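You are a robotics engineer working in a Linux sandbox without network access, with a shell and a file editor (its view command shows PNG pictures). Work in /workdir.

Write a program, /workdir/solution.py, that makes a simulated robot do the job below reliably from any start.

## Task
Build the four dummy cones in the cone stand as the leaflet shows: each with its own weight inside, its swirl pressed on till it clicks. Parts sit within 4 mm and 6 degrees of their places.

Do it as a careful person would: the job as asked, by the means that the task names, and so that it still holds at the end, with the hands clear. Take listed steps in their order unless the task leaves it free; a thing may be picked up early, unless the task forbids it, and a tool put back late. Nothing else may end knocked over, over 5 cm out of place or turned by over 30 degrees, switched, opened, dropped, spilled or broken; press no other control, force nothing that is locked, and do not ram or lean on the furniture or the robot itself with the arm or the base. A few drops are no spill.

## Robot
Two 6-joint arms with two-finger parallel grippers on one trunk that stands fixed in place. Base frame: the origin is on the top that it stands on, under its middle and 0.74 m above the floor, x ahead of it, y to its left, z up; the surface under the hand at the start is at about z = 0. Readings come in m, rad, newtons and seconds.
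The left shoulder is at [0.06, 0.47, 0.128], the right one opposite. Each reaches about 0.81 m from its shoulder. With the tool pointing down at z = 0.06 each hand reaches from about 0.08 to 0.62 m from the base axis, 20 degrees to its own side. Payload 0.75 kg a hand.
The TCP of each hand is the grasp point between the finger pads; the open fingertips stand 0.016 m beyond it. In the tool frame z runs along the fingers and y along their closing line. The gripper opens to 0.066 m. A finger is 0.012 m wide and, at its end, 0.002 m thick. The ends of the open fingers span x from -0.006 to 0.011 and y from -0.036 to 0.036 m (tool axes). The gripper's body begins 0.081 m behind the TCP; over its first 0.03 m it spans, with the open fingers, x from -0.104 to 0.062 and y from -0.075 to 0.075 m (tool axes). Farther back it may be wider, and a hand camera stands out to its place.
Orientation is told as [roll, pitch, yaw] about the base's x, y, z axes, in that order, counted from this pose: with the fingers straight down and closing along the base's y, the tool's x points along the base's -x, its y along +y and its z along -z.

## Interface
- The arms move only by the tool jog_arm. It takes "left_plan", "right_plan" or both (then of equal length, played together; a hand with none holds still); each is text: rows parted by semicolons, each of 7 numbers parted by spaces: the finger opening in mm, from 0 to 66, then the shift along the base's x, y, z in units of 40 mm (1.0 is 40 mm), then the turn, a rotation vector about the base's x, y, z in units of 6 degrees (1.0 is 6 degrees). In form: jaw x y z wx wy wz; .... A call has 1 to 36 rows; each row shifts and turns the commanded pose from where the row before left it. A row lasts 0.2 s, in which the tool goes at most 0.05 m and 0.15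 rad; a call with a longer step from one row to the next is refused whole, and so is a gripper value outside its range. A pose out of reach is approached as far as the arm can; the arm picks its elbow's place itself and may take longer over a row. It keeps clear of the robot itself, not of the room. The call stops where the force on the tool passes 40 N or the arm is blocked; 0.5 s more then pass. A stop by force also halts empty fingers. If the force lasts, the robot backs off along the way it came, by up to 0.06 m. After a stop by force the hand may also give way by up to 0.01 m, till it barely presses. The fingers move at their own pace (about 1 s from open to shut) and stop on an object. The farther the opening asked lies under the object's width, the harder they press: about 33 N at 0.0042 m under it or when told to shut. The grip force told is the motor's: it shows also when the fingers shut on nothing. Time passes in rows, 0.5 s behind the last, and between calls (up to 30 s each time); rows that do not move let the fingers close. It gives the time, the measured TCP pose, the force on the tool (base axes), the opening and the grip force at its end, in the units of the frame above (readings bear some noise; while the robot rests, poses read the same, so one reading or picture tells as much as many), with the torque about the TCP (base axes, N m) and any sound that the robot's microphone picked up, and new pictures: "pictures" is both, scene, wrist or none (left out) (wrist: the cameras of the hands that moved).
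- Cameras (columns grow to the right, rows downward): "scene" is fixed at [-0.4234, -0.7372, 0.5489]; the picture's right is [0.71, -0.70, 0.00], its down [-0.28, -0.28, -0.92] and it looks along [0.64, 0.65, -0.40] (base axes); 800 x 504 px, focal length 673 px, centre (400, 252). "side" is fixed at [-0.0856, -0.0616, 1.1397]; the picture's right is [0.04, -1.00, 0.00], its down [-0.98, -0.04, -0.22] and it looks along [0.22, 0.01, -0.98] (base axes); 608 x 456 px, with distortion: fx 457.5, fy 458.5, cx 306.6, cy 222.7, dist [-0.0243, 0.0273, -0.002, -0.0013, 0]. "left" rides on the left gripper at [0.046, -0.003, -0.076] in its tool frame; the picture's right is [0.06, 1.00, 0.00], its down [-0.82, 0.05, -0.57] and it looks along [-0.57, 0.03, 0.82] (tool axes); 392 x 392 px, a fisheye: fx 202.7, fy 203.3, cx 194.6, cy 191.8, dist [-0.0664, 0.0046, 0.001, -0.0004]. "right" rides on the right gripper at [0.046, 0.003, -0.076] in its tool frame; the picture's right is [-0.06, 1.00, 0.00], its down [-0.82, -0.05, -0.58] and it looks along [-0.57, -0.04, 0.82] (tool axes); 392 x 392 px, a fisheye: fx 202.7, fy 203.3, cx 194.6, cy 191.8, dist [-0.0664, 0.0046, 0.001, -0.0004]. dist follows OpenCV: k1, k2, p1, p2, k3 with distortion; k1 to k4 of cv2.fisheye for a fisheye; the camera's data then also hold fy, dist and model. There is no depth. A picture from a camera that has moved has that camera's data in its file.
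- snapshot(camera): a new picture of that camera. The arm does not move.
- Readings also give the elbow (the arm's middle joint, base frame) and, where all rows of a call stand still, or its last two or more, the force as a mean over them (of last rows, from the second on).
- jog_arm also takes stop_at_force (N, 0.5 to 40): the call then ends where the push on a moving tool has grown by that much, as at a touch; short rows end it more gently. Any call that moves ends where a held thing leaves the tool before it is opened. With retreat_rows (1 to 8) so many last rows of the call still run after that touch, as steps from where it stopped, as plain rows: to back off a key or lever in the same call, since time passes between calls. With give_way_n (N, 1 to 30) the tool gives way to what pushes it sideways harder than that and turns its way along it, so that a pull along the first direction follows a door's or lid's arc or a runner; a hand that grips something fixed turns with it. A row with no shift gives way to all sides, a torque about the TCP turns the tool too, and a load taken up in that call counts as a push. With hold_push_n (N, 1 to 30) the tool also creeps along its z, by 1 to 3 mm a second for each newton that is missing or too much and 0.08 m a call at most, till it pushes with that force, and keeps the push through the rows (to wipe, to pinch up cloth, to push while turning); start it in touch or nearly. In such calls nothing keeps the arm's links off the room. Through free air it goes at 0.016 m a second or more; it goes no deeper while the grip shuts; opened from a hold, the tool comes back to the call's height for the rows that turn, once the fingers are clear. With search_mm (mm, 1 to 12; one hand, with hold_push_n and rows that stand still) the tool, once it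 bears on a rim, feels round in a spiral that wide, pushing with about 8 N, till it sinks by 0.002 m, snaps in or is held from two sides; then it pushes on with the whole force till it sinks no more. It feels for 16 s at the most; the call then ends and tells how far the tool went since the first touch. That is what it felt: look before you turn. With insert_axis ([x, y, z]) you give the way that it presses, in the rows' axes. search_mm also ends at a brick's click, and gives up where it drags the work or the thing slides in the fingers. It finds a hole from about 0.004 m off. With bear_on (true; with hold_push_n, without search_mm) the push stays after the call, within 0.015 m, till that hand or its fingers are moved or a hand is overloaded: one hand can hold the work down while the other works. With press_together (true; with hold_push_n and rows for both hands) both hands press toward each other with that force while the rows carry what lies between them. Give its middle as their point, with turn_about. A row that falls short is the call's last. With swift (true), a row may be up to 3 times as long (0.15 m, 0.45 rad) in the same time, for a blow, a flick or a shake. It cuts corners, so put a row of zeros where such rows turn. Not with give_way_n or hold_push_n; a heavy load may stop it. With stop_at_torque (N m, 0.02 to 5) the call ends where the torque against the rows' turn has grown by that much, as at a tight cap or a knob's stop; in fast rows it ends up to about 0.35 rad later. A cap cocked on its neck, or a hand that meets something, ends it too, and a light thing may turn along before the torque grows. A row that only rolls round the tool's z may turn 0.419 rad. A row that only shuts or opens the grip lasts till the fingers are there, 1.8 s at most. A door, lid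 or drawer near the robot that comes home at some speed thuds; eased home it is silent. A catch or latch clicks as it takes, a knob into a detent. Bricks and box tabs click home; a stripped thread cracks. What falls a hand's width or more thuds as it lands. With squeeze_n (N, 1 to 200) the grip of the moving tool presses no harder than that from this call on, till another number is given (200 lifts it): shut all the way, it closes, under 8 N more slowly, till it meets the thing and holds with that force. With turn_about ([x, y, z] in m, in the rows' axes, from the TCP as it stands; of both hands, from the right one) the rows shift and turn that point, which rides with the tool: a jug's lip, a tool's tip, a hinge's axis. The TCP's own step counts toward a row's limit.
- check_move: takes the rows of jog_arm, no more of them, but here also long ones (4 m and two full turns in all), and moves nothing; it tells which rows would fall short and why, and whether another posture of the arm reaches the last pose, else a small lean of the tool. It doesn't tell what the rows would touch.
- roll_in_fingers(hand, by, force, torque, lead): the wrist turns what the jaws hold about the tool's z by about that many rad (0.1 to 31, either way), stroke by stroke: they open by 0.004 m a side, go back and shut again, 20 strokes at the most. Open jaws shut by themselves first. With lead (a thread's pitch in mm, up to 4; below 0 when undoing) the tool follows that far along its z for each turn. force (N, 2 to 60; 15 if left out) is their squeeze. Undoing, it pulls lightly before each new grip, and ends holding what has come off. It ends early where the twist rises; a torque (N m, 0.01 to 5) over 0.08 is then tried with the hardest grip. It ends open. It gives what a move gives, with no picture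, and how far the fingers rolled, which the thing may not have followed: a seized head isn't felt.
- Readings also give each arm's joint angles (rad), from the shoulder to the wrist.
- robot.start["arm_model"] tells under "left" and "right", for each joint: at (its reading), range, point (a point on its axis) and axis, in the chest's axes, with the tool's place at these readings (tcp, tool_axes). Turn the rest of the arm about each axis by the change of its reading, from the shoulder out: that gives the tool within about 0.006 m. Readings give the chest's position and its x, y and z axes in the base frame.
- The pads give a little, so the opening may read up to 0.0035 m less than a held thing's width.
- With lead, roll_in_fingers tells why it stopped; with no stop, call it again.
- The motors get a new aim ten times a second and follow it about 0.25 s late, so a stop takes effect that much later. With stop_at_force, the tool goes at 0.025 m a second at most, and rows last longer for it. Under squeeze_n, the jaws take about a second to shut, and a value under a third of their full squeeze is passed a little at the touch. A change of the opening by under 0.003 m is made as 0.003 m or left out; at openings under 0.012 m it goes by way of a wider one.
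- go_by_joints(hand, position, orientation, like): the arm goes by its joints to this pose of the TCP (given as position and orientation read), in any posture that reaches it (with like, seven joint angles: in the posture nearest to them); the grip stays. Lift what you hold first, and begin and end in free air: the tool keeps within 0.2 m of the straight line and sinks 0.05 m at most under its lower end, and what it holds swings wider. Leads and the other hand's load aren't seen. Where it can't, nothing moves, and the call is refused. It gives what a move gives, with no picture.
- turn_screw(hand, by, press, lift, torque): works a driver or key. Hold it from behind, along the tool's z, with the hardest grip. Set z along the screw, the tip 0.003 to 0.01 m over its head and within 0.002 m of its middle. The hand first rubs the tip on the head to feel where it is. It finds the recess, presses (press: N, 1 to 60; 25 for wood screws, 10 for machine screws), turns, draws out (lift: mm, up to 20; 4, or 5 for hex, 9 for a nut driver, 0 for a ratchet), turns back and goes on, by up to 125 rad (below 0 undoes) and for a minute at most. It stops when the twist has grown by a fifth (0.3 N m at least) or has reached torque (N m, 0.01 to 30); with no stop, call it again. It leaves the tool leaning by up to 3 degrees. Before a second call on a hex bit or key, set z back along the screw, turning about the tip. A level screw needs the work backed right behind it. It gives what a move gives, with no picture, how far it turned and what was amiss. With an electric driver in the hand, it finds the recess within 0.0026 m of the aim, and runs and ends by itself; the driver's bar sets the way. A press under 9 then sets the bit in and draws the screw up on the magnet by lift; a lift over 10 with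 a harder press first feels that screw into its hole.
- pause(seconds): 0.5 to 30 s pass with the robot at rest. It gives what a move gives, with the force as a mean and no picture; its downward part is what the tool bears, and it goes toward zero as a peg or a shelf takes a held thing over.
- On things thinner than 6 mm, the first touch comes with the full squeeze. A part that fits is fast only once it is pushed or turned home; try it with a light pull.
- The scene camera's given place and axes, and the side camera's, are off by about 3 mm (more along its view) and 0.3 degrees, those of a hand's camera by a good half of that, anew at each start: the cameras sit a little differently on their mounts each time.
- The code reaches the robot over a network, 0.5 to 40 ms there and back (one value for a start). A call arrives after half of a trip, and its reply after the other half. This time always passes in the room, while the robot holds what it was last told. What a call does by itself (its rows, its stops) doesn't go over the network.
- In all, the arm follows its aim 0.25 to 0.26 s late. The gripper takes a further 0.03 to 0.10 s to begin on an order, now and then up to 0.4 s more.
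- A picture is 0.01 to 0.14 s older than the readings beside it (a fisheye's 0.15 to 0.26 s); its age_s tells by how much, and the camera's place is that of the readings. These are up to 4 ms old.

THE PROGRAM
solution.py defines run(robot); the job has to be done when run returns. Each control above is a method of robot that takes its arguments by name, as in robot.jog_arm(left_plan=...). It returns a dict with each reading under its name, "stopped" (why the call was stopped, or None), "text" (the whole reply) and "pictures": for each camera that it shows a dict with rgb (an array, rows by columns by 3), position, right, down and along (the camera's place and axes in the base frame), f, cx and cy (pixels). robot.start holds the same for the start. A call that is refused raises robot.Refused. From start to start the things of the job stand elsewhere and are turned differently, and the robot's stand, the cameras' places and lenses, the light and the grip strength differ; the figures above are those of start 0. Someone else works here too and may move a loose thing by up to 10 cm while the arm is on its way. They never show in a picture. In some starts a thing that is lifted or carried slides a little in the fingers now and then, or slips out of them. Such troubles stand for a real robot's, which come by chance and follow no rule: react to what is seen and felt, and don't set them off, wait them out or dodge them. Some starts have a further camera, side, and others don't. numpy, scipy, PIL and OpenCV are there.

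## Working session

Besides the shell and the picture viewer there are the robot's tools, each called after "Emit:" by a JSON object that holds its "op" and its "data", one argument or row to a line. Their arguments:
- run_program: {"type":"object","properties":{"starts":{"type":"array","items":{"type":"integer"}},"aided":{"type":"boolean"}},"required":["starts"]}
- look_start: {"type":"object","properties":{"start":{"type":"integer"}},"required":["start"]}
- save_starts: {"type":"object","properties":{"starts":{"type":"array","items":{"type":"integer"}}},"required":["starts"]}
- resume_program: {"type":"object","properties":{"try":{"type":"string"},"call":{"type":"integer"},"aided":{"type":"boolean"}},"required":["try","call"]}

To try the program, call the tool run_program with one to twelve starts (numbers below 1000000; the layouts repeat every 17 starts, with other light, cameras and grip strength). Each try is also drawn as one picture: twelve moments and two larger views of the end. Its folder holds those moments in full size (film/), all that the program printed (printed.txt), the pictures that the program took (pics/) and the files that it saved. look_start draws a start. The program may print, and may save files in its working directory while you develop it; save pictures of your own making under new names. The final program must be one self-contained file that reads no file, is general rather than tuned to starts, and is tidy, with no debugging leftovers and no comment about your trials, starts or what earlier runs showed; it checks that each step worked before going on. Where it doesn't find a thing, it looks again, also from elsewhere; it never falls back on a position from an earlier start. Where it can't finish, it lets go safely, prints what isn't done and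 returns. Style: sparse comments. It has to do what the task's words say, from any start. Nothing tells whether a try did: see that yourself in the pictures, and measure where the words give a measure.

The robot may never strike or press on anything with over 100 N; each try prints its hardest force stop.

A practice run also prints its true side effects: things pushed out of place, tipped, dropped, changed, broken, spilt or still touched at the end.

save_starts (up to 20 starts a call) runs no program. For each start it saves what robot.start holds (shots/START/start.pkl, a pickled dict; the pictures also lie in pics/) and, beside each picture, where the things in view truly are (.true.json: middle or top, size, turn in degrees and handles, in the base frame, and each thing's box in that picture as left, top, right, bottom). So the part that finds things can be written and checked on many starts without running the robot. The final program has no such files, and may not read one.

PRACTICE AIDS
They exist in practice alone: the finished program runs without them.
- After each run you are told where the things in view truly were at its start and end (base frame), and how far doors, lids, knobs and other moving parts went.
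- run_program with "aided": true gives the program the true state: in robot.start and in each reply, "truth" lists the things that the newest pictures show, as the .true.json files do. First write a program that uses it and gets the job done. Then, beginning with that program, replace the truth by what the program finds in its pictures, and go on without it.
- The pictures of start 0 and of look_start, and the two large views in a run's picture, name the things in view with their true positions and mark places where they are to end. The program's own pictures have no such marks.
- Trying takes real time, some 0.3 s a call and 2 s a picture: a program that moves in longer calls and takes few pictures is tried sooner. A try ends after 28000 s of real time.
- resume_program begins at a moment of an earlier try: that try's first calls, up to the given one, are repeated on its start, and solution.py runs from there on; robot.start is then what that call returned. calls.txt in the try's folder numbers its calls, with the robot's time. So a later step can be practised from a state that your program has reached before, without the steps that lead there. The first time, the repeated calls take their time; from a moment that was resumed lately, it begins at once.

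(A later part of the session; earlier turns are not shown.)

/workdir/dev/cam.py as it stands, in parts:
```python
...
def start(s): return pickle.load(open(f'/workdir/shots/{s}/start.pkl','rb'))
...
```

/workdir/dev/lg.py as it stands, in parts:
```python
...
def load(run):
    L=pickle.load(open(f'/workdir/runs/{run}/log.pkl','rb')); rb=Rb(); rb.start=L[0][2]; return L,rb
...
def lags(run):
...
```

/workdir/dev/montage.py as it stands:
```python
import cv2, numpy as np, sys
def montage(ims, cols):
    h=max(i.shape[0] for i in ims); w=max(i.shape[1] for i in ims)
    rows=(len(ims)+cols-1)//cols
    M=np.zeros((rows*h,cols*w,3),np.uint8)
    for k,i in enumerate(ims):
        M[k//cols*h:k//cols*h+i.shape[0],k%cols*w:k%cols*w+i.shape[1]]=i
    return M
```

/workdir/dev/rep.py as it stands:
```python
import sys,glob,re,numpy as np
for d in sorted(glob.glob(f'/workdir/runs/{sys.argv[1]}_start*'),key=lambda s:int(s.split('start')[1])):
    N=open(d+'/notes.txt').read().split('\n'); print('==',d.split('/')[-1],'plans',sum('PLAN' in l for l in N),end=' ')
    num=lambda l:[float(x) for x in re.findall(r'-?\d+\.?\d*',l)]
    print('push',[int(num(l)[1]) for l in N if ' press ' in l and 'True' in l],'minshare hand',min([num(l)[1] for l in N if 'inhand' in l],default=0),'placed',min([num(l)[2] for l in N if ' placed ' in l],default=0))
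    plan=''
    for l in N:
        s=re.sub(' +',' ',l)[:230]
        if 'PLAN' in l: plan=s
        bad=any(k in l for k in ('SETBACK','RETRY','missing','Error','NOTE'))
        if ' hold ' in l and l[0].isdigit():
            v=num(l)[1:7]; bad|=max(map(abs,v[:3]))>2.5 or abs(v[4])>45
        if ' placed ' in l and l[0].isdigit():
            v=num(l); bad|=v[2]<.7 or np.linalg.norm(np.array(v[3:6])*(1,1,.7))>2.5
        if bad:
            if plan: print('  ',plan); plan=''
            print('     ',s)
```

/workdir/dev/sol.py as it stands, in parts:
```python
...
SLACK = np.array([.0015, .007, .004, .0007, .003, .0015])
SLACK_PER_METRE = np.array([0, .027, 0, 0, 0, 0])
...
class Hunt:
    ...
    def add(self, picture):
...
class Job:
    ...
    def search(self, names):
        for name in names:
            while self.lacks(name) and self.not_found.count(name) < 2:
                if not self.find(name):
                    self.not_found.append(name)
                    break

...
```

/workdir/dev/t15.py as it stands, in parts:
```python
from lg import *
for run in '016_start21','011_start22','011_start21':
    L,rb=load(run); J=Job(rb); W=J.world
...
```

Emit:
{"op": "run_program", "data": {
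  "starts": [30,31,32,33,34,35,36,37,38,39,40,41],
  "aided": true
}}

```text
start 30: the program ran to its end; ended at 459 s after 248 calls; force stops 0; side effects: none; picture: runs/017_start30/film.png
truly, at the start (base frame, m): dummy cone middle [0.245, 0.175, 0.038], turned -119.0 degrees; ballast weight middle [0.205, -0.08, 0.044], turned -90.0 degrees; dummy cone middle [0.265, 0.005, 0.038], turned 58.0 degrees; ballast weight middle [0.205, 0.04, 0.044], turned -90.0 degrees; dummy cone middle [0.216, 0.314, 0.038], turned -87.0 degrees; ballast weight middle [0.205, -0.14, 0.044], turned -90.0 degrees; dummy cone middle [0.408, -0.081, 0.038], turned 109.0 degrees; ballast weight middle [0.205, -0.02, 0.044], turned -90.0 degrees; dummy swirl middle [0.103, -0.27, 0.035], turned 85.0 degrees; dummy swirl middle [0.223, -0.287, 0.035], turned -133.0 degrees; dummy swirl middle [0.501, -0.247, 0.035], turned 17.0 degrees; dummy swirl middle [0.423, -0.369, 0.035], turned -143.0 degrees; leaflet middle [0.596, 0.024, 0.133], turned -94.0 degrees
truly, at the end (base frame, m): dummy cone middle [0.34, -0.17, 0.043], turned 179.0 degrees; ballast weight middle [0.341, 0.071, 0.049], turned -70.0 degrees; dummy cone middle [0.341, -0.009, 0.043], turned 44.0 degrees; ballast weight middle [0.34, -0.009, 0.049], turned -105.0 degrees; dummy cone middle [0.34, 0.071, 0.043], turned -103.0 degrees; ballast weight middle [0.339, -0.09, 0.049], turned -90.0 degrees; dummy cone middle [0.339, -0.09, 0.043], turned 123.0 degrees; ballast weight middle [0.34, -0.17, 0.049], turned -120.0 degrees; dummy swirl middle [0.34, 0.07, 0.108], turned 71.0 degrees; dummy swirl middle [0.341, -0.009, 0.108], turned -118.0 degrees; dummy swirl middle [0.339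, -0.09, 0.108], turned -14.0 degrees; dummy swirl middle [0.34, -0.17, 0.108], turned -113.0 degrees
All four cones are built.

start 31: the program ran to its end; ended at 538 s after 282 calls; force stops 0; side effects: none; picture: runs/017_start31/film.png
truly, at the start (base frame, m): dummy cone middle [0.215, 0.283, 0.038], turned 71.0 degrees; ballast weight middle [0.255, -0.03, 0.044], turned -90.0 degrees; dummy cone middle [0.502, 0.065, 0.038], turned 104.0 degrees; ballast weight middle [0.255, 0.09, 0.044], turned -90.0 degrees; dummy cone middle [0.143, 0.085, 0.038], turned -12.0 degrees; ballast weight middle [0.255, -0.09, 0.044], turned -90.0 degrees; dummy cone middle [0.351, 0.284, 0.038], turned -145.0 degrees; ballast weight middle [0.255, 0.03, 0.044], turned -90.0 degrees; dummy swirl middle [0.132, -0.346, 0.035], turned -17.0 degrees; dummy swirl middle [0.284, -0.243, 0.035], turned 100.0 degrees; dummy swirl middle [0.495, -0.209, 0.035], turned -105.0 degrees; dummy swirl middle [0.146, -0.229, 0.035], turned -100.0 degrees; leaflet middle [0.655, -0.082, 0.133], turned -92.0 degrees
truly, at the end (base frame, m): dummy cone middle [0.389, -0.12, 0.043], turned 11.0 degrees; ballast weight middle [0.389, 0.12, 0.049], turned -60.0 degrees; dummy cone middle [0.39, 0.12, 0.043], turned 104.0 degrees; ballast weight middle [0.39, 0.041, 0.049], turned -75.0 degrees; dummy cone middle [0.39, -0.039, 0.043], turned -26.0 degrees; ballast weight middle [0.39, -0.039, 0.049], turned -89.0 degrees; dummy cone middle [0.39, 0.041, 0.043], turned -160.0 degrees; ballast weight middle [0.389, -0.121, 0.049], turned -120.0 degrees; dummy swirl middle [0.39, 0.12, 0.108], turned 28.0 degrees; dummy swirl middle [0.39, 0.041, 0.108], turned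 85.0 degrees; dummy swirl middle [0.39, -0.039, 0.108], turned -91.0 degrees; dummy swirl middle [0.389, -0.12, 0.108], turned -125.0 degrees
All four cones are built.

start 32: the program ran to its end; ended at 666 s after 298 calls; force stops 0; side effects: none; picture: runs/017_start32/film.png
truly, at the start (base frame, m): dummy cone middle [0.145, 0.214, 0.038], turned 22.0 degrees; ballast weight middle [0.205, -0.08, 0.044], turned -90.0 degrees; dummy cone middle [0.188, 0.101, 0.038], turned -74.0 degrees; ballast weight middle [0.205, 0.04, 0.044], turned -90.0 degrees; dummy cone middle [0.293, 0.287, 0.038], turned -71.0 degrees; ballast weight middle [0.205, -0.14, 0.044], turned -90.0 degrees; dummy cone middle [0.36, 0.391, 0.038], turned 177.0 degrees; ballast weight middle [0.205, -0.02, 0.044], turned -90.0 degrees; dummy swirl middle [0.291, -0.375, 0.035], turned 8.0 degrees; dummy swirl middle [0.042, -0.21, 0.035], turned -54.0 degrees; dummy swirl middle [0.532, -0.32, 0.035], turned 104.0 degrees; dummy swirl middle [0.348, -0.478, 0.035], turned -21.0 degrees; leaflet middle [0.507, 0.056, 0.133], turned -81.0 degrees
truly, at the end (base frame, m): dummy cone middle [0.34, 0.07, 0.043], turned 45.0 degrees; ballast weight middle [0.34, 0.07, 0.049], turned -80.0 degrees; dummy cone middle [0.34, -0.089, 0.043], turned -92.0 degrees; ballast weight middle [0.341, -0.01, 0.049], turned -105.0 degrees; dummy cone middle [0.34, -0.17, 0.043], turned -5.0 degrees; ballast weight middle [0.34, -0.088, 0.049], turned -89.0 degrees; dummy cone middle [0.341, -0.01, 0.043], turned 131.0 degrees; ballast weight middle [0.34, -0.171, 0.049], turned -119.0 degrees; dummy swirl middle [0.34, 0.07, 0.108], turned 24.0 degrees; dummy swirl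 middle [0.341, -0.01, 0.108], turned 111.0 degrees; dummy swirl middle [0.34, -0.089, 0.108], turned 149.0 degrees; dummy swirl middle [0.34, -0.17, 0.108], turned 33.0 degrees
All four cones are built.

start 33: the program ran to its end; ended at 440 s after 222 calls; force stops 0; side effects: none; picture: runs/017_start33/film.png
truly, at the start (base frame, m): dummy cone middle [0.079, 0.3, 0.038], turned 111.0 degrees; ballast weight middle [0.155, -0.03, 0.044], turned -90.0 degrees; dummy cone middle [0.389, 0.082, 0.038], turned -63.0 degrees; ballast weight middle [0.155, 0.09, 0.044], turned -90.0 degrees; dummy cone middle [0.278, 0.392, 0.038], turned -15.0 degrees; ballast weight middle [0.155, -0.09, 0.044], turned -90.0 degrees; dummy cone middle [0.372, 0.26, 0.038], turned -119.0 degrees; ballast weight middle [0.155, 0.03, 0.044], turned -90.0 degrees; dummy swirl middle [0.186, -0.269, 0.035], turned -76.0 degrees; dummy swirl middle [0.311, -0.418, 0.035], turned -137.0 degrees; dummy swirl middle [0.368, -0.281, 0.035], turned 131.0 degrees; dummy swirl middle [0.071, -0.134, 0.035], turned 163.0 degrees; leaflet middle [0.55, 0.016, 0.133], turned -88.0 degrees
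truly, at the end (base frame, m): dummy cone middle [0.29, 0.121, 0.043], turned 141.0 degrees; ballast weight middle [0.289, 0.121, 0.049], turned -74.0 degrees; dummy cone middle [0.289, -0.12, 0.043], turned -95.0 degrees; ballast weight middle [0.29, 0.04, 0.049], turned -72.0 degrees; dummy cone middle [0.29, 0.041, 0.043], turned -63.0 degrees; ballast weight middle [0.29, -0.04, 0.049], turned -105.0 degrees; dummy cone middle [0.291, -0.039, 0.043], turned -148.0 degrees; ballast weight middle [0.289, -0.12, 0.049], turned -106.0 degrees; dummy swirl middle [0.29, 0.121, 0.108], turned -105.0 degrees; dummy swirl middle [0.29, 0.041, 0.108], turned -89.0 degrees; dummy swirl middle [0.291, -0.039, 0.108], turned 161.0 degrees; dummy swirl middle [0.289, -0.12, 0.108], turned 148.0 degrees
All four cones are built.

start 34: the program ran to its end; ended at 434 s after 210 calls; force stops 0; side effects: none; picture: runs/017_start34/film.png
truly, at the start (base frame, m): dummy cone middle [0.172, 0.286, 0.038], turned 152.0 degrees; ballast weight middle [0.105, -0.03, 0.044], turned -90.0 degrees; dummy cone middle [0.02, 0.132, 0.038], turned 28.0 degrees; ballast weight middle [0.105, 0.09, 0.044], turned -90.0 degrees; dummy cone middle [0.024, 0.253, 0.038], turned 25.0 degrees; ballast weight middle [0.105, -0.09, 0.044], turned -90.0 degrees; dummy cone middle [0.135, 0.188, 0.038], turned -63.0 degrees; ballast weight middle [0.105, 0.03, 0.044], turned -90.0 degrees; dummy swirl middle [0.124, -0.27, 0.035], turned 35.0 degrees; dummy swirl middle [0.092, -0.167, 0.035], turned -178.0 degrees; dummy swirl middle [0.345, -0.146, 0.035], turned -160.0 degrees; dummy swirl middle [0.262, -0.376, 0.035], turned -30.0 degrees
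truly, at the end (base frame, m): dummy cone middle [0.24, 0.04, 0.043], turned 143.0 degrees; ballast weight middle [0.24, 0.121, 0.049], turned -48.0 degrees; dummy cone middle [0.24, -0.12, 0.043], turned -32.0 degrees; ballast weight middle [0.24, 0.04, 0.049], turned -76.0 degrees; dummy cone middle [0.239, 0.12, 0.043], turned 80.0 degrees; ballast weight middle [0.239, -0.039, 0.049], turned -101.0 degrees; dummy cone middle [0.239, -0.04, 0.043], turned -65.0 degrees; ballast weight middle [0.239, -0.12, 0.049], turned -120.0 degrees; dummy swirl middle [0.239, 0.12, 0.108], turned 38.0 degrees; dummy swirl middle [0.24, 0.04, 0.108], turned 169.0 degrees; dummy swirl middle [0.24, -0.04, 0.108], turned -130.0 degrees; dummy swirl middle [0.24, -0.12, 0.108], turned 0.0 degrees
All four cones are built.

start 35: the program ran to its end; ended at 408 s after 211 calls; force stops 0; side effects: none; picture: runs/017_start35/film.png
truly, at the start (base frame, m): dummy cone middle [0.384, 0.307, 0.038], turned 45.0 degrees; ballast weight middle [0.255, 0.07, 0.044], turned -90.0 degrees; dummy cone middle [0.247, 0.365, 0.038], turned -86.0 degrees; ballast weight middle [0.255, 0.19, 0.044], turned -90.0 degrees; dummy cone middle [0.469, 0.212, 0.038], turned 61.0 degrees; ballast weight middle [0.255, 0.01, 0.044], turned -90.0 degrees; dummy cone middle [0.45, 0.117, 0.038], turned -113.0 degrees; ballast weight middle [0.255, 0.13, 0.044], turned -90.0 degrees; dummy swirl middle [0.205, -0.279, 0.035], turned 35.0 degrees; dummy swirl middle [0.411, -0.324, 0.035], turned 161.0 degrees; dummy swirl middle [0.49, -0.142, 0.035], turned 44.0 degrees; dummy swirl middle [0.16, 0.031, 0.035], turned -170.0 degrees; leaflet middle [0.665, 0.098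, 0.133], turned -90.0 degrees
truly, at the end (base frame, m): dummy cone middle [0.39, 0.219, 0.043], turned 44.0 degrees; ballast weight middle [0.389, 0.22, 0.049], turned -60.0 degrees; dummy cone middle [0.39, -0.019, 0.043], turned -116.0 degrees; ballast weight middle [0.389, 0.14, 0.049], turned -74.0 degrees; dummy cone middle [0.389, 0.14, 0.043], turned 47.0 degrees; ballast weight middle [0.39, 0.06, 0.049], turned -79.0 degrees; dummy cone middle [0.39, 0.06, 0.043], turned -113.0 degrees; ballast weight middle [0.39, -0.02, 0.049], turned -89.0 degrees; dummy swirl middle [0.39, 0.219, 0.108], turned 110.0 degrees; dummy swirl middle [0.389, 0.14, 0.108], turned -123.0 degrees; dummy swirl middle [0.39, 0.06, 0.108], turned 71.0 degrees; dummy swirl middle [0.39, -0.019, 0.108], turned 175.0 degrees
All four cones are built.

start 36: the program ran to its end; ended at 462 s after 241 calls; force stops 0; side effects: none; picture: runs/017_start36/film.png
truly, at the start (base frame, m): dummy cone middle [0.288, 0.166, 0.038], turned 6.0 degrees; ballast weight middle [0.255, -0.13, 0.044], turned -90.0 degrees; dummy cone middle [0.151, 0.043, 0.038], turned 106.0 degrees; ballast weight middle [0.255, -0.01, 0.044], turned -90.0 degrees; dummy cone middle [0.476, -0.042, 0.038], turned 166.0 degrees; ballast weight middle [0.255, -0.19, 0.044], turned -90.0 degrees; dummy cone middle [0.473, 0.165, 0.038], turned -26.0 degrees; ballast weight middle [0.255, -0.07, 0.044], turned -90.0 degrees; dummy swirl middle [0.346, -0.345, 0.035], turned -164.0 degrees; dummy swirl middle [0.097, -0.264, 0.035], turned 131.0 degrees; dummy swirl middle [0.481, -0.167, 0.035], turned -101.0 degrees; dummy swirl middle [0.203, -0.447, 0.035], turned 120.0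 degrees; leaflet middle [0.645, -0.129, 0.133], turned -91.0 degrees
truly, at the end (base frame, m): dummy cone middle [0.389, -0.221, 0.043], turned -16.0 degrees; ballast weight middle [0.39, 0.021, 0.049], turned -88.0 degrees; dummy cone middle [0.39, 0.021, 0.043], turned 123.0 degrees; ballast weight middle [0.39, -0.059, 0.049], turned -105.0 degrees; dummy cone middle [0.39, -0.059, 0.043], turned 165.0 degrees; ballast weight middle [0.389, -0.14, 0.049], turned -105.0 degrees; dummy cone middle [0.389, -0.14, 0.043], turned -97.0 degrees; ballast weight middle [0.39, -0.22, 0.049], turned -119.0 degrees; dummy swirl middle [0.39, 0.021, 0.108], turned -134.0 degrees; dummy swirl middle [0.39, -0.059, 0.108], turned 101.0 degrees; dummy swirl middle [0.389, -0.14, 0.108], turned -86.0 degrees; dummy swirl middle [0.39, -0.221, 0.108], turned 135.0 degrees
All four cones are built.

start 37: the program ran to its end; ended at 479 s after 256 calls; force stops 0; side effects: none; picture: runs/017_start37/film.png
truly, at the start (base frame, m): dummy cone middle [0.211, 0.209, 0.038], turned 19.0 degrees; ballast weight middle [0.255, -0.13, 0.044], turned -90.0 degrees; dummy cone middle [0.469, -0.083, 0.038], turned 156.0 degrees; ballast weight middle [0.255, -0.01, 0.044], turned -90.0 degrees; dummy cone middle [0.348, 0.107, 0.038], turned 143.0 degrees; ballast weight middle [0.255, -0.19, 0.044], turned -90.0 degrees; dummy cone middle [0.397, 0.204, 0.038], turned -169.0 degrees; ballast weight middle [0.255, -0.07, 0.044], turned -90.0 degrees; dummy swirl middle [0.374, -0.498, 0.035], turned 35.0 degrees; dummy swirl middle [0.305, -0.33, 0.035], turned 137.0 degrees; dummy swirl middle [0.257, -0.491, 0.035], turned 28.0 degrees; dummy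 swirl middle [0.517, -0.356, 0.035], turned -90.0 degrees; leaflet middle [0.645, -0.017, 0.133], turned -94.0 degrees
truly, at the end (base frame, m): dummy cone middle [0.39, 0.02, 0.043], turned 15.0 degrees; ballast weight middle [0.39, 0.02, 0.049], turned -88.0 degrees; dummy cone middle [0.39, -0.06, 0.043], turned 155.0 degrees; ballast weight middle [0.39, -0.06, 0.049], turned -103.0 degrees; dummy cone middle [0.391, -0.14, 0.043], turned 128.0 degrees; ballast weight middle [0.391, -0.139, 0.049], turned -103.0 degrees; dummy cone middle [0.39, -0.221, 0.043], turned 105.0 degrees; ballast weight middle [0.39, -0.221, 0.049], turned -117.0 degrees; dummy swirl middle [0.39, 0.02, 0.108], turned 94.0 degrees; dummy swirl middle [0.39, -0.06, 0.108], turned 161.0 degrees; dummy swirl middle [0.391, -0.14, 0.108], turned 74.0 degrees; dummy swirl middle [0.39, -0.221, 0.108], turned -75.0 degrees
All four cones are built.

start 38: the program ran to its end; ended at 433 s after 202 calls; force stops 0; side effects: none; picture: runs/017_start38/film.png
truly, at the start (base frame, m): dummy cone middle [0.342, 0.272, 0.038], turned -141.0 degrees; ballast weight middle [0.205, 0.02, 0.044], turned -90.0 degrees; dummy cone middle [0.25, 0.397, 0.038], turned 72.0 degrees; ballast weight middle [0.205, 0.14, 0.044], turned -90.0 degrees; dummy cone middle [0.337, 0.424, 0.038], turned 113.0 degrees; ballast weight middle [0.205, -0.04, 0.044], turned -90.0 degrees; dummy cone middle [0.123, 0.18, 0.038], turned -22.0 degrees; ballast weight middle [0.205, 0.08, 0.044], turned -90.0 degrees; dummy swirl middle [0.434, -0.152, 0.035], turned 179.0 degrees; dummy swirl middle [0.346, -0.239, 0.035], turned -133.0 degrees; dummy swirl middle [0.44, 0.112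, 0.035], turned 75.0 degrees; dummy swirl middle [0.342, -0.363, 0.035], turned 31.0 degrees; leaflet middle [0.591, 0.071, 0.133], turned -88.0 degrees
truly, at the end (base frame, m): dummy cone middle [0.339, 0.01, 0.043], turned -172.0 degrees; ballast weight middle [0.339, 0.17, 0.049], turned -61.0 degrees; dummy cone middle [0.341, 0.09, 0.043], turned 27.0 degrees; ballast weight middle [0.34, 0.09, 0.049], turned -89.0 degrees; dummy cone middle [0.34, 0.169, 0.043], turned 82.0 degrees; ballast weight middle [0.339, 0.01, 0.049], turned -75.0 degrees; dummy cone middle [0.34, -0.07, 0.043], turned -7.0 degrees; ballast weight middle [0.34, -0.071, 0.049], turned -105.0 degrees; dummy swirl middle [0.34, 0.169, 0.108], turned -97.0 degrees; dummy swirl middle [0.341, 0.09, 0.108], turned -70.0 degrees; dummy swirl middle [0.339, 0.01, 0.108], turned 45.0 degrees; dummy swirl middle [0.34, -0.07, 0.108], turned 75.0 degrees
All four cones are built.

start 39: the program ran to its end; ended at 448 s after 214 calls; force stops 0; side effects: none; picture: runs/017_start39/film.png
truly, at the start (base frame, m): dummy cone middle [0.088, 0.073, 0.038], turned -46.0 degrees; ballast weight middle [0.205, -0.03, 0.044], turned -90.0 degrees; dummy cone middle [0.165, 0.204, 0.038], turned -77.0 degrees; ballast weight middle [0.205, 0.09, 0.044], turned -90.0 degrees; dummy cone middle [0.421, 0.297, 0.038], turned -147.0 degrees; ballast weight middle [0.205, -0.09, 0.044], turned -90.0 degrees; dummy cone middle [0.014, 0.208, 0.038], turned 134.0 degrees; ballast weight middle [0.205, 0.03, 0.044], turned -90.0 degrees; dummy swirl middle [0.417, -0.12, 0.035], turned 4.0 degrees; dummy swirl middle [0.302, -0.261, 0.035], turned -148.0 degrees; dummy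 swirl middle [0.195, -0.272, 0.035], turned -173.0 degrees; dummy swirl middle [0.079, -0.115, 0.035], turned 100.0 degrees; leaflet middle [0.582, 0.028, 0.133], turned -92.0 degrees
truly, at the end (base frame, m): dummy cone middle [0.34, -0.039, 0.043], turned -64.0 degrees; ballast weight middle [0.34, 0.119, 0.049], turned -58.0 degrees; dummy cone middle [0.34, 0.119, 0.043], turned -47.0 degrees; ballast weight middle [0.34, 0.041, 0.049], turned -73.0 degrees; dummy cone middle [0.34, 0.041, 0.043], turned -175.0 degrees; ballast weight middle [0.34, -0.04, 0.049], turned -106.0 degrees; dummy cone middle [0.34, -0.121, 0.043], turned 177.0 degrees; ballast weight middle [0.339, -0.12, 0.049], turned -120.0 degrees; dummy swirl middle [0.34, 0.119, 0.108], turned 123.0 degrees; dummy swirl middle [0.34, 0.041, 0.108], turned -132.0 degrees; dummy swirl middle [0.34, -0.039, 0.108], turned -174.0 degrees; dummy swirl middle [0.34, -0.121, 0.108], turned 70.0 degrees
All four cones are built.

start 40: the program ran to its end; ended at 418 s after 215 calls; force stops 0; side effects: none; picture: runs/017_start40/film.png
truly, at the start (base frame, m): dummy cone middle [0.371, 0.211, 0.038], turned 102.0 degrees; ballast weight middle [0.155, -0.03, 0.044], turned -90.0 degrees; dummy cone middle [0.202, 0.404, 0.038], turned -49.0 degrees; ballast weight middle [0.155, 0.09, 0.044], turned -90.0 degrees; dummy cone middle [0.034, 0.11, 0.038], turned 133.0 degrees; ballast weight middle [0.155, -0.09, 0.044], turned -90.0 degrees; dummy cone middle [0.196, 0.279, 0.038], turned 93.0 degrees; ballast weight middle [0.155, 0.03, 0.044], turned -90.0 degrees; dummy swirl middle [0.257, -0.382, 0.035], turned 109.0 degrees; dummy swirl middle [0.118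, -0.189, 0.035], turned -140.0 degrees; dummy swirl middle [0.343, -0.308, 0.035], turned -158.0 degrees; dummy swirl middle [0.464, -0.19, 0.035], turned -83.0 degrees; leaflet middle [0.562, 0.074, 0.133], turned -91.0 degrees
truly, at the end (base frame, m): dummy cone middle [0.29, -0.12, 0.043], turned 70.0 degrees; ballast weight middle [0.29, 0.121, 0.049], turned -73.0 degrees; dummy cone middle [0.291, 0.04, 0.043], turned -74.0 degrees; ballast weight middle [0.29, 0.041, 0.049], turned -76.0 degrees; dummy cone middle [0.29, -0.04, 0.043], turned 163.0 degrees; ballast weight middle [0.29, -0.041, 0.049], turned -105.0 degrees; dummy cone middle [0.29, 0.121, 0.043], turned 80.0 degrees; ballast weight middle [0.29, -0.119, 0.049], turned -105.0 degrees; dummy swirl middle [0.29, 0.121, 0.108], turned -162.0 degrees; dummy swirl middle [0.291, 0.04, 0.108], turned -154.0 degrees; dummy swirl middle [0.29, -0.04, 0.108], turned -127.0 degrees; dummy swirl middle [0.29, -0.12, 0.108], turned -98.0 degrees
All four cones are built.

start 41: the program ran to its end; ended at 486 s after 238 calls; force stops 0; side effects: none; picture: runs/017_start41/film.png
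truly, at the start (base frame, m): dummy cone middle [0.133, 0.024, 0.038], turned -149.0 degrees; ballast weight middle [0.255, -0.03, 0.044], turned -90.0 degrees; dummy cone middle [0.564, 0.222, 0.038], turned 30.0 degrees; ballast weight middle [0.255, 0.09, 0.044], turned -90.0 degrees; dummy cone middle [0.221, 0.403, 0.038], turned -33.0 degrees; ballast weight middle [0.255, -0.09, 0.044], turned -90.0 degrees; dummy cone middle [0.365, 0.274, 0.038], turned -9.0 degrees; ballast weight middle [0.255, 0.03, 0.044], turned -90.0 degrees; dummy swirl middle [0.465, -0.399, 0.035], turned 162.0 degrees; dummy swirl middle [0.38, -0.391, 0.035], turned -107.0 degrees; dummy swirl middle [0.069, -0.156, 0.035], turned -69.0 degrees; dummy swirl middle [0.238, -0.41, 0.035], turned 125.0 degrees; leaflet middle [0.573, -0.049, 0.133], turned -93.0 degrees
truly, at the end (base frame, m): dummy cone middle [0.39, -0.04, 0.043], turned 179.0 degrees; ballast weight middle [0.389, 0.12, 0.049], turned -61.0 degrees; dummy cone middle [0.39, -0.12, 0.043], turned 16.0 degrees; ballast weight middle [0.39, 0.04, 0.049], turned -77.0 degrees; dummy cone middle [0.389, 0.12, 0.043], turned -65.0 degrees; ballast weight middle [0.39, -0.039, 0.049], turned -90.0 degrees; dummy cone middle [0.39, 0.04, 0.043], turned -23.0 degrees; ballast weight middle [0.39, -0.12, 0.049], turned -121.0 degrees; dummy swirl middle [0.389, 0.12, 0.108], turned -106.0 degrees; dummy swirl middle [0.39, 0.04, 0.108], turned -78.0 degrees; dummy swirl middle [0.39, -0.04, 0.108], turned -115.0 degrees; dummy swirl middle [0.39, -0.12, 0.108], turned 155.0 degrees
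All four cones are built.
```

```bash
cd /workdir && cat >> dev/rep.py <<'E'
    import pickle
    L=pickle.load(open(d+'/log.pkl','rb')); seen=set()
    if 'side' not in L[0][2]['pictures']: print('      (no side camera)')
    for i,(n,k,r,dt) in enumerate(L):
        if isinstance(r,str): print('     !',i,r[:150]); continue
        for l in r.get('text','').split('\n'):
            if re.search('leant|touch|thud|slip|left the|body|out of reach|block|struck|knock',l) and l[:25] not in seen: seen.add(l[:25]); print('     !',i,l[:170])
E
python3 dev/rep.py 017
```

```text
== 017_start30 plans 13 push [27, 20, 20, 27] minshare hand 0.6 placed 0.81
   95 PLAN blue 1 0.2 right 10 None 
      111 RETRY the right arm does not get to its place None
   170 PLAN cream 0 1.0 right 20 None 
      185 RETRY the cream does not go down stopped in row 3 (right hand): the force on the tool changed by as much as was asked; the commanded pose now lies on the row's line, as far along as the tool got
== 017_start31 plans 15 push [33, 33, 27, 20] minshare hand 0.52 placed 0.76
   206 PLAN pink 1 1.2 right 20 None 
      212 hold [ 2.6 0. 6.4 -13.9 4.5 5.6] 0.0526 False
== 017_start32 plans 23 push [33, 12, 33, 33] minshare hand 0.61 placed 0.82
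   73 PLAN cone 3 0.0 right 5 None 
      81 RETRY the right arm was stopped on its way stopped in row 4 (right hand): the held thing left the tool; the commanded pose is now the measured one
      81 SETBACK the right arm was stopped on its way [None, 'stopped in row 4 (right hand): the held thing left the tool; the commanded pose is now the measured one']
      87 NOTE found cone astray None [79.5 8.1 22.6] 81
   87 PLAN cone 3 15.5 right -55 [ 420. -360.] 
      91 SETBACK the fingers met something beside the cone [None, None]
   92 PLAN cone 3 15.4 right -50 [ 360. -280.] 
      95 SETBACK the fingers met something beside the cone [None, None]
   96 PLAN cone 3 16.2 left 60 [440. 440.] 
      102 SETBACK the left arm was stopped [None, None]
   103 PLAN cone 3 17.0 right 55 [ 480. -440.] 
      106 SETBACK the cone is not where it was [None, None]
      110 NOTE found cone astray None [88.1 -3.6 23.6] 78
   110 PLAN cone 3 12.5 right -55 [ 420. -360.] 
      113 SETBACK the fingers met something beside the cone [None, None]
   114 PLAN cone 3 13.6 right -65 [ 420. -360.] -0.17
      117 SETBACK the fingers met something beside the cone [None, "stopped in row 8 (right hand): the force on the tool changed by as much as was asked; the commanded pose now lies on the row's line, as far along as the tool got"]
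   223 PLAN pink 1 0.1 right 5 None 
      229 RETRY the right arm was stopped on its way stopped in row 5 (right hand): the held thing left the tool; the commanded pose is now the measured one
      229 SETBACK the right arm was stopped on its way [None, 'stopped in row 5 (right hand): the held thing left the tool; the commanded pose is now the measured one']
      234 NOTE found pink astray None [ 132.7 -246.3 23.7] 100
     ! 81 stopped in row 4 (right hand): the held thing left the tool; the commanded pose is now the measured one
     ! 91 right hand out of reach, approached as far as the arm can: row 7 (row 7: the arm would meet the robot's body; short by 0.005 m and 0.0 rad)
     ! 102 left hand out of reach, approached as far as the arm can: row 1 (row 1: the arm would meet the robot's body; short by 0.006 m and 0.017 rad)
     ! 229 stopped in row 5 (right hand): the held thing left the tool; the commanded pose is now the measured one
== 017_start33 plans 12 push [27, 33, 27, 27] minshare hand 0.71 placed 0.76
== 017_start34 plans 13 push [27, 27, 12, 20] minshare hand 0.62 placed 0.76
   60 PLAN cone 0 0.0 left 0 None 
      62 missing cone [ 16.8 251.4 0.9]
      62 SETBACK the cone is not where it was [None, None]
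== 017_start35 plans 14 push [33, 20, 33, 12] minshare hand 0.67 placed 0.79
   79 PLAN brass 2 0.2 left 10 None 
      86 hold [-0.4 0. 0.8 8.4 46.7 -1.5] 0.0169 False
== 017_start36 plans 14 push [33, 33, 27, 27] minshare hand 0.67 placed 0.85
   81 PLAN cone 3 2.5 left 0 [140. 0.] 
      83 missing cone [287.3 168.6 -0.2]
      83 SETBACK the cone is not where it was [None, None]
   148 PLAN steel 3 0.0 right 0 None 
      155 hold [ 2. -0.2 -0.9 -3.6 -54.7 -0.1] 0.0172 False
== 017_start37 plans 15 push [33, 20, 39, 27] minshare hand 0.49 placed 0.79
   89 PLAN black 0 1.0 right 20 None 
      101 RETRY the black does not go down stopped in row 6 (right hand): the force on the tool changed by as much as was asked; the commanded pose now lies on the row's line, as far along as the tool got
   142 PLAN steel 3 0.0 right 0 None 
      147 SETBACK the steel did not come up [None, 'stopped in row 4 (right hand): the held thing left the tool; the commanded pose is now the measured one']
      152 NOTE found steel rack None [260.7 -71.1 43.6] 0
   166 PLAN cream 0 0.7 right 15 None 
      179 RETRY the cream does not go down stopped in row 3 (right hand): the force on the tool changed by as much as was asked; the commanded pose now lies on the row's line, as far along as the tool got
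      186 RETRY the cream does not go down stopped in row 3 (right hand): the force on the tool changed by as much as was asked; the commanded pose now lies on the row's line, as far along as the tool got
   201 PLAN pink 1 0.0 right 5 None 
      204 missing pink [ 311.2 -331.2 0.7]
      204 SETBACK the pink is not where it was [None, None]
     ! 147 stopped in row 4 (right hand): the held thing left the tool; the commanded pose is now the measured one
== 017_start38 plans 13 push [33, 20, 33, 27] minshare hand 0.69 placed 0.77
== 017_start39 plans 13 push [20, 33, 27, 33] minshare hand 0.69 placed 0.76
== 017_start40 plans 13 push [33, 33, 20, 27] minshare hand 0.51 placed 0.77
   59 PLAN cone 0 0.0 left 0 None 
      60 missing cone [198.9 279.7 0. ]
      60 SETBACK the cone is not where it was [None, None]
   61 PLAN cone 0 0.0 left 0 None 
      68 hold [-0.1 -0. 3.4 1.5 0.8 -0. ] 0.0526 False
== 017_start41 plans 14 push [33, 33, 27, 33] minshare hand 0.61 placed 0.77
```

```bash
cd /workdir && python3 - <<'E'
import pickle,glob
print([ (d.split('/')[1], 'side' in pickle.load(open(d,'rb'))['pictures']) for d in glob.glob('shots/*/start.pkl') if 'side' not in pickle.load(open(d,'rb'))['pictures']])
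E
f(){ awk -v a=$2 -v b=$3 '$1>=a && $1<=b' runs/$1/notes.txt | grep -v "route\|leaflet\|track" | sed 's/  */ /g' | cut -c1-150; echo; }; f 017_start30 100 113; f 017_start30 176 192; f 017_start37 95 108; f 017_start37 172 196
```

```text
[]
100 settle 1 [0.2 2.1 3. ] [ 0.6 -0. -0.2]
101 settle 2 [-1.2 -0.4 -0.7] [ 0.2 -0.3 0.1]
102 grip 0.0166
102 inhand 0.6
102 hold [-0.3 0.2 1.2 -1.9 -9.1 0.3] 0.0166 True
103 put cost 0.08458339013145415
104 like 0.47
104 inhand 0.95
104 hold [ 1.8 0.1 -1.5 -3.8 5.4 0.6] 0.0166 False
105 like 0.97
105 settle 0 [-2. -2.5 -7.4] [-0.6 0.3 0. ]
106 settle 1 [-0.9 -0.8 -1.2] [-0.3 0.1 -0. ]
107 settle 2 [0.3 2.2 0.1] [ 0.3 -0.1 0. ]
108 settle 3 [1. 1.9 3.2] [ 0.6 -0.3 -0. ]
109 settle 4 [-0.6 -2.5 -0.4] [-0.3 0.1 -0.1]
110 settle 5 [ 0.6 0.3 -2.9] [-0. 0.1 0. ]
111 settle 6 [ 1.2 -0.6 3.8] [ 0.2 -0.3 -0. ]
111 RETRY the right arm does not get to its place None
112 put cost 0.09164716121098711
113 inhand 0.95
113 hold [ 0.4 -0.1 -1. -0.9 -8. 0.2] 0.0166 False

176 settle 1 [-0.8 -0.4 -1.9] [-0.6 0.1 -0.2]
177 grip 0.0523
177 inhand 0.92
177 hold [-0.2 0. 0.4 -0.8 17.5 0.3] 0.0523 True
178 put cost 0.4613229989264727
179 like 0.68
180 like 0.92
180 settle 0 [ -2.9 -3.7 -10.4] [-1.1 0.3 -0. ]
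181 settle 1 [-1.2 1.4 -1.7] [ 0. 0.2 -0. ]
182 settle 2 [ 1.3 -0.1 3.1] [-0.1 0.2 -0. ]
183 settle 3 [2.2 1.7 3.8] [ 0.7 -0.7 -0. ]
184 settle 4 [-0.8 -1.3 -0.2] [-0.2 0. -0.1]
185 down 4 False [ 1.3 1.2 20. 7.1 -7.6 0. ] [-3.2 -7.3 -2.8]
185 RETRY the cream does not go down stopped in row 3 (right hand): the force on the tool changed by as much as was asked; the commanded pose now lies
186 put cost 0.46151258084288305
187 inhand 0.79
187 hold [ 0.2 -0.1 0. -0.9 6.5 0.4] 0.0523 False
188 like 0.97
188 settle 0 [-0.4 -0.5 -3.7] [ 0. -0.1 0. ]
189 settle 1 [-0.2 -0.1 0.7] [ 0.1 -0.2 -0. ]
190 down 4 True [-0.4 -0.5 0.2 4.4 -0.2 -0. ] [4.8 9.9 1.1]
191 press 12 [-0.8 -1.9 1.1 -3.8 3.7 -0.4] [ 0.8 -0.1 11.7] False
192 press 20 [-0.4 -1.5 0.8 -4.7 2.1 -0.1] [-2.8 -4.2 14.6] False

95 like 0.32
95 inhand 0.95
95 hold [ -0.9 -0.3 1.7 -0.5 -21.6 0.2] 0.0166 False
96 like 0.91
96 settle 0 [-1.4 -2.6 -8.1] [-0.7 0.2 -0. ]
97 settle 1 [-0.8 0.3 -1.8] [-0. 0.2 0.1]
98 settle 2 [-0.4 1.4 3. ] [0.1 0.1 0.1]
99 settle 3 [1.7 1.2 1.8] [ 0.3 -0.4 -0.3]
100 settle 4 [-1.3 0.2 0.2] [0.2 0. 0.2]
101 down 46 False [ 1.3 1.3 15.5 1.6 -0.6 0. ] [4.6 8.2 1.9]
101 RETRY the black does not go down stopped in row 6 (right hand): the force on the tool changed by as much as was asked; the commanded pose now lies
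102 put cost 0.468374336651996
103 inhand 0.95
103 hold [-0.3 -0.1 0.5 -0.6 2.5 0.2] 0.0166 False
104 like 0.9
104 settle 0 [ -1.8 -1.9 -12.2] [-0.9 0.5 0. ]
105 settle 1 [0.5 0.9 0.1] [ 0. 0.2 -0. ]
106 down 46 True [-0.7 0. -0.2 -4.2 -2.1 0. ] [2. 1.2 2.9]
107 down 24 True [-0.3 0.8 1.1 4.7 2.5 -0. ] [2.3 1.6 3.1]
108 down 1 True [ 0.3 0.3 -0.3 1.1 4.4 0. ] [1.6 3.2 2.9]

172 put cost 0.41404830902881423
173 like 0.71
174 like 0.96
174 settle 0 [ 0.8 -0.2 -1.7] [ 0.3 -0.2 -0. ]
175 settle 1 [ 0.5 -0.5 1.9] [ 0.2 -0.1 0. ]
176 settle 2 [ 0.8 -0.1 1.8] [ 0.3 -0.2 0. ]
177 settle 3 [ 0.1 -1.1 4. ] [ 0. -0. -0.]
178 settle 4 [0.5 0.9 2. ] [ 0.4 -0.2 -0. ]
179 down 4 False [-0.5 -1.1 16.3 -9.1 5.3 0. ] [-5.6 -7.4 -3.9]
179 RETRY the cream does not go down stopped in row 3 (right hand): the force on the tool changed by as much as was asked; the commanded pose now lies
180 put cost 0.41401052575213293
181 inhand 0.85
181 hold [ 0.1 -0.1 0.4 -0.5 8.9 0.1] 0.0523 False
182 like 0.98
182 settle 0 [ 0.1 -0.3 -6.5] [-0.4 0.1 -0. ]
183 settle 1 [0.5 1.9 0.9] [ 0.1 0.1 -0. ]
184 settle 2 [0.3 1.6 2.1] [ 0.5 -0.3 -0.1]
185 settle 3 [-0.4 -0.4 0.2] [ 0. -0. 0.]
186 down 4 False [ 1.1 1.6 14.5 10. -5.9 -0. ] [5.2 6.8 2.5]
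186 RETRY the cream does not go down stopped in row 3 (right hand): the force on the tool changed by as much as was asked; the commanded pose now lies
187 put cost 0.3822835120193886
188 inhand 0.83
188 hold [-0.1 0. 0.1 -0.2 7.3 0.1] 0.0523 False
189 like 0.96
189 settle 0 [ -1.6 -1.8 -17. ] [-1.1 0.8 0. ]
190 settle 1 [ 1.8 1.1 -1.5] [-0. 0.1 -0. ]
191 settle 2 [3.1 1.6 5.3] [ 0.6 -0.6 -0. ]
192 settle 3 [-0.5 -0.3 0.5] [ 0. -0.1 -0.1]
193 down 4 True [ 1.6 1.7 4.6 9.6 -5.2 0. ] [1.3 2.1 1.6]
194 down 4 True [ 1.1 -0.3 -2.4 2.4 -3.6 -0. ] [2.4 3.9 7.9]
195 press 12 [-0.1 -1.4 1.2 -4.6 -2. -0.6] [ 1.4 1.6 13.3] False
196 press 20 [-0.3 -1.2 1. -2.8 -0.8 -0.1] [ 1.7 2.1 16.3] False
```

```bash
cd /workdir/dev && cat > t16.py <<'E'
from lg import *
for run in ['017_start%d'%i for i in (30,33,35,37,38,39,41)]+['016_start21']:
    O=lags(run)
    for side in 'left','right':
        o=[x for x in O if x[0]==side]; s=''
        for j in range(6):
            pos=[];neg=[]
            for p,x in zip(o[:-1],o[1:]):
                if abs(x[3][j])>.004 and abs(p[3][j])>.004 and x[3][j]*p[3][j]<0 and x[2]<8:
                    pos.append((x[4][j]-p[4][j])*np.sign(x[3][j])/2/(SLACK[j]+SLACK_PER_METRE[j]*x[5][1]))
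            s+=' %.2f±%.2f(%d)'%(np.median(pos),np.subtract(*np.percentile(pos,[75,25]))/1.35,len(pos)) if pos else ' -'
        print(run,side[0],s)
E
OMP_NUM_THREADS=1 python3 t16.py; python3 lg.py 017_start30 | awk '$1=="r" && $2>=103 && $2<=112'
```

```text
017_start30 l  -1.24±0.71(2) 0.98±0.24(4) 1.49±1.06(10) -0.99±1.64(3) 1.07±0.79(7) 0.53±1.83(5)
017_start30 r  2.24±0.55(4) 0.85±0.25(23) 1.32±1.73(29) 0.31±2.07(17) 0.79±0.69(36) 0.53±2.08(15)
017_start33 l  0.42±0.40(6) 1.00±0.25(12) 0.71±1.22(11) -1.15±1.35(4) 0.83±1.18(14) 0.93±1.59(10)
017_start33 r  0.16±2.30(4) 0.90±0.32(15) 0.88±1.30(19) 0.55±1.28(6) 0.66±1.11(20) 0.57±2.17(9)
017_start35 l  0.95±0.43(2) 0.96±0.29(17) 1.09±1.27(18) 0.74±2.68(10) 0.75±0.85(21) -0.50±1.74(5)
017_start35 r  1.77±0.00(1) 0.66±0.62(5) -0.33±0.78(13) -0.07±1.30(8) 0.13±0.40(11) 0.74±0.64(4)
017_start37 l  1.17±0.00(1) 1.08±0.08(2) 0.17±0.64(4) 0.17±0.00(1) 0.23±0.93(4) 1.83±1.46(2)
017_start37 r  -0.28±0.00(1) 1.01±0.18(19) 1.25±1.40(31) -0.37±1.35(12) 0.57±1.28(44) -0.35±1.07(17)
017_start38 l  - 1.04±0.47(11) 0.73±1.20(16) 0.71±3.44(4) 0.52±0.91(17) 0.88±0.51(5)
017_start38 r  -0.42±0.00(1) 0.98±0.15(4) 1.46±1.25(9) 0.60±1.60(4) 0.62±1.20(12) 0.79±2.51(6)
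017_start39 l  0.03±0.46(5) 0.93±0.37(15) 0.37±1.60(11) -1.80±3.11(9) 0.14±1.20(18) 1.05±1.18(6)
017_start39 r  1.71±1.66(3) 0.98±0.28(12) 1.43±0.69(13) 1.10±2.03(6) 1.21±1.00(17) -0.01±1.53(13)
017_start41 l  1.78±0.30(2) 0.97±0.05(12) 1.15±0.88(15) -0.80±1.63(8) 0.43±0.88(21) 0.11±0.83(11)
017_start41 r  0.57±0.75(3) 1.04±0.14(13) 1.53±1.71(17) -1.18±1.77(7) 0.61±1.20(18) 0.68±1.79(9)
016_start21 l  -0.30±1.07(7) 0.92±0.14(17) 0.78±0.83(28) 0.14±0.61(10) 0.93±1.18(34) 0.26±1.75(16)
016_start21 r  -0.18±1.09(2) 0.87±0.44(10) 0.54±0.83(9) 2.42±2.10(3) 0.84±0.77(10) 2.82±1.24(5)
r 103 4 r0.54 moved    -0.1    -7.8   -86.4     1.9    93.2    -0.1  | lag    5.0  -33.6  -21.1  -14.1    3.4   12.3
r 104 9 r0.54 moved  -258.7   171.7  -534.2    -8.7   376.5    -1.1  | lag    7.2   16.6  -41.7  -11.2   11.3   10.2
r 105 4 r0.55 moved    -0.8    -9.1    48.6    -0.0   -62.6     1.1  | lag    8.2  -30.0  -17.2  -12.8    4.2   10.1
r 106 1 r0.54 moved     0.1    -3.6    26.0    -0.1   -16.5     0.1  | lag    9.9  -29.6  -14.7  -14.2    7.1   12.0
r 107 1 r0.54 moved    -0.1     0.1     2.8    -2.1     9.0     0.2  | lag   11.5   -4.7  -16.9  -13.4    7.8   13.1
r 108 1 r0.54 moved     1.4     5.3     0.8    -0.1    -1.1     0.4  | lag   11.8   11.0  -28.3  -12.2   -2.4   13.9
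r 109 1 r0.55 moved     0.9     0.7   -11.2     2.0    -6.5     0.6  | lag   10.7  -35.4  -20.8  -13.4   -0.4   14.3
r 110 1 r0.54 moved     0.3    -7.1     3.1    -2.3     9.0     1.5  | lag    9.2  -32.0   -9.4  -12.2   -0.5   12.6
r 111 1 r0.54 moved    -0.3     9.5     5.3     4.1    -7.9    -0.8  | lag    7.6    4.5   -9.7  -14.6   -5.4   10.8
r 112 4 r0.54 moved     0.0    17.4  -118.0     0.1   103.6    -0.7  | lag    7.7    6.8  -20.3  -14.6   -2.1   10.2
```

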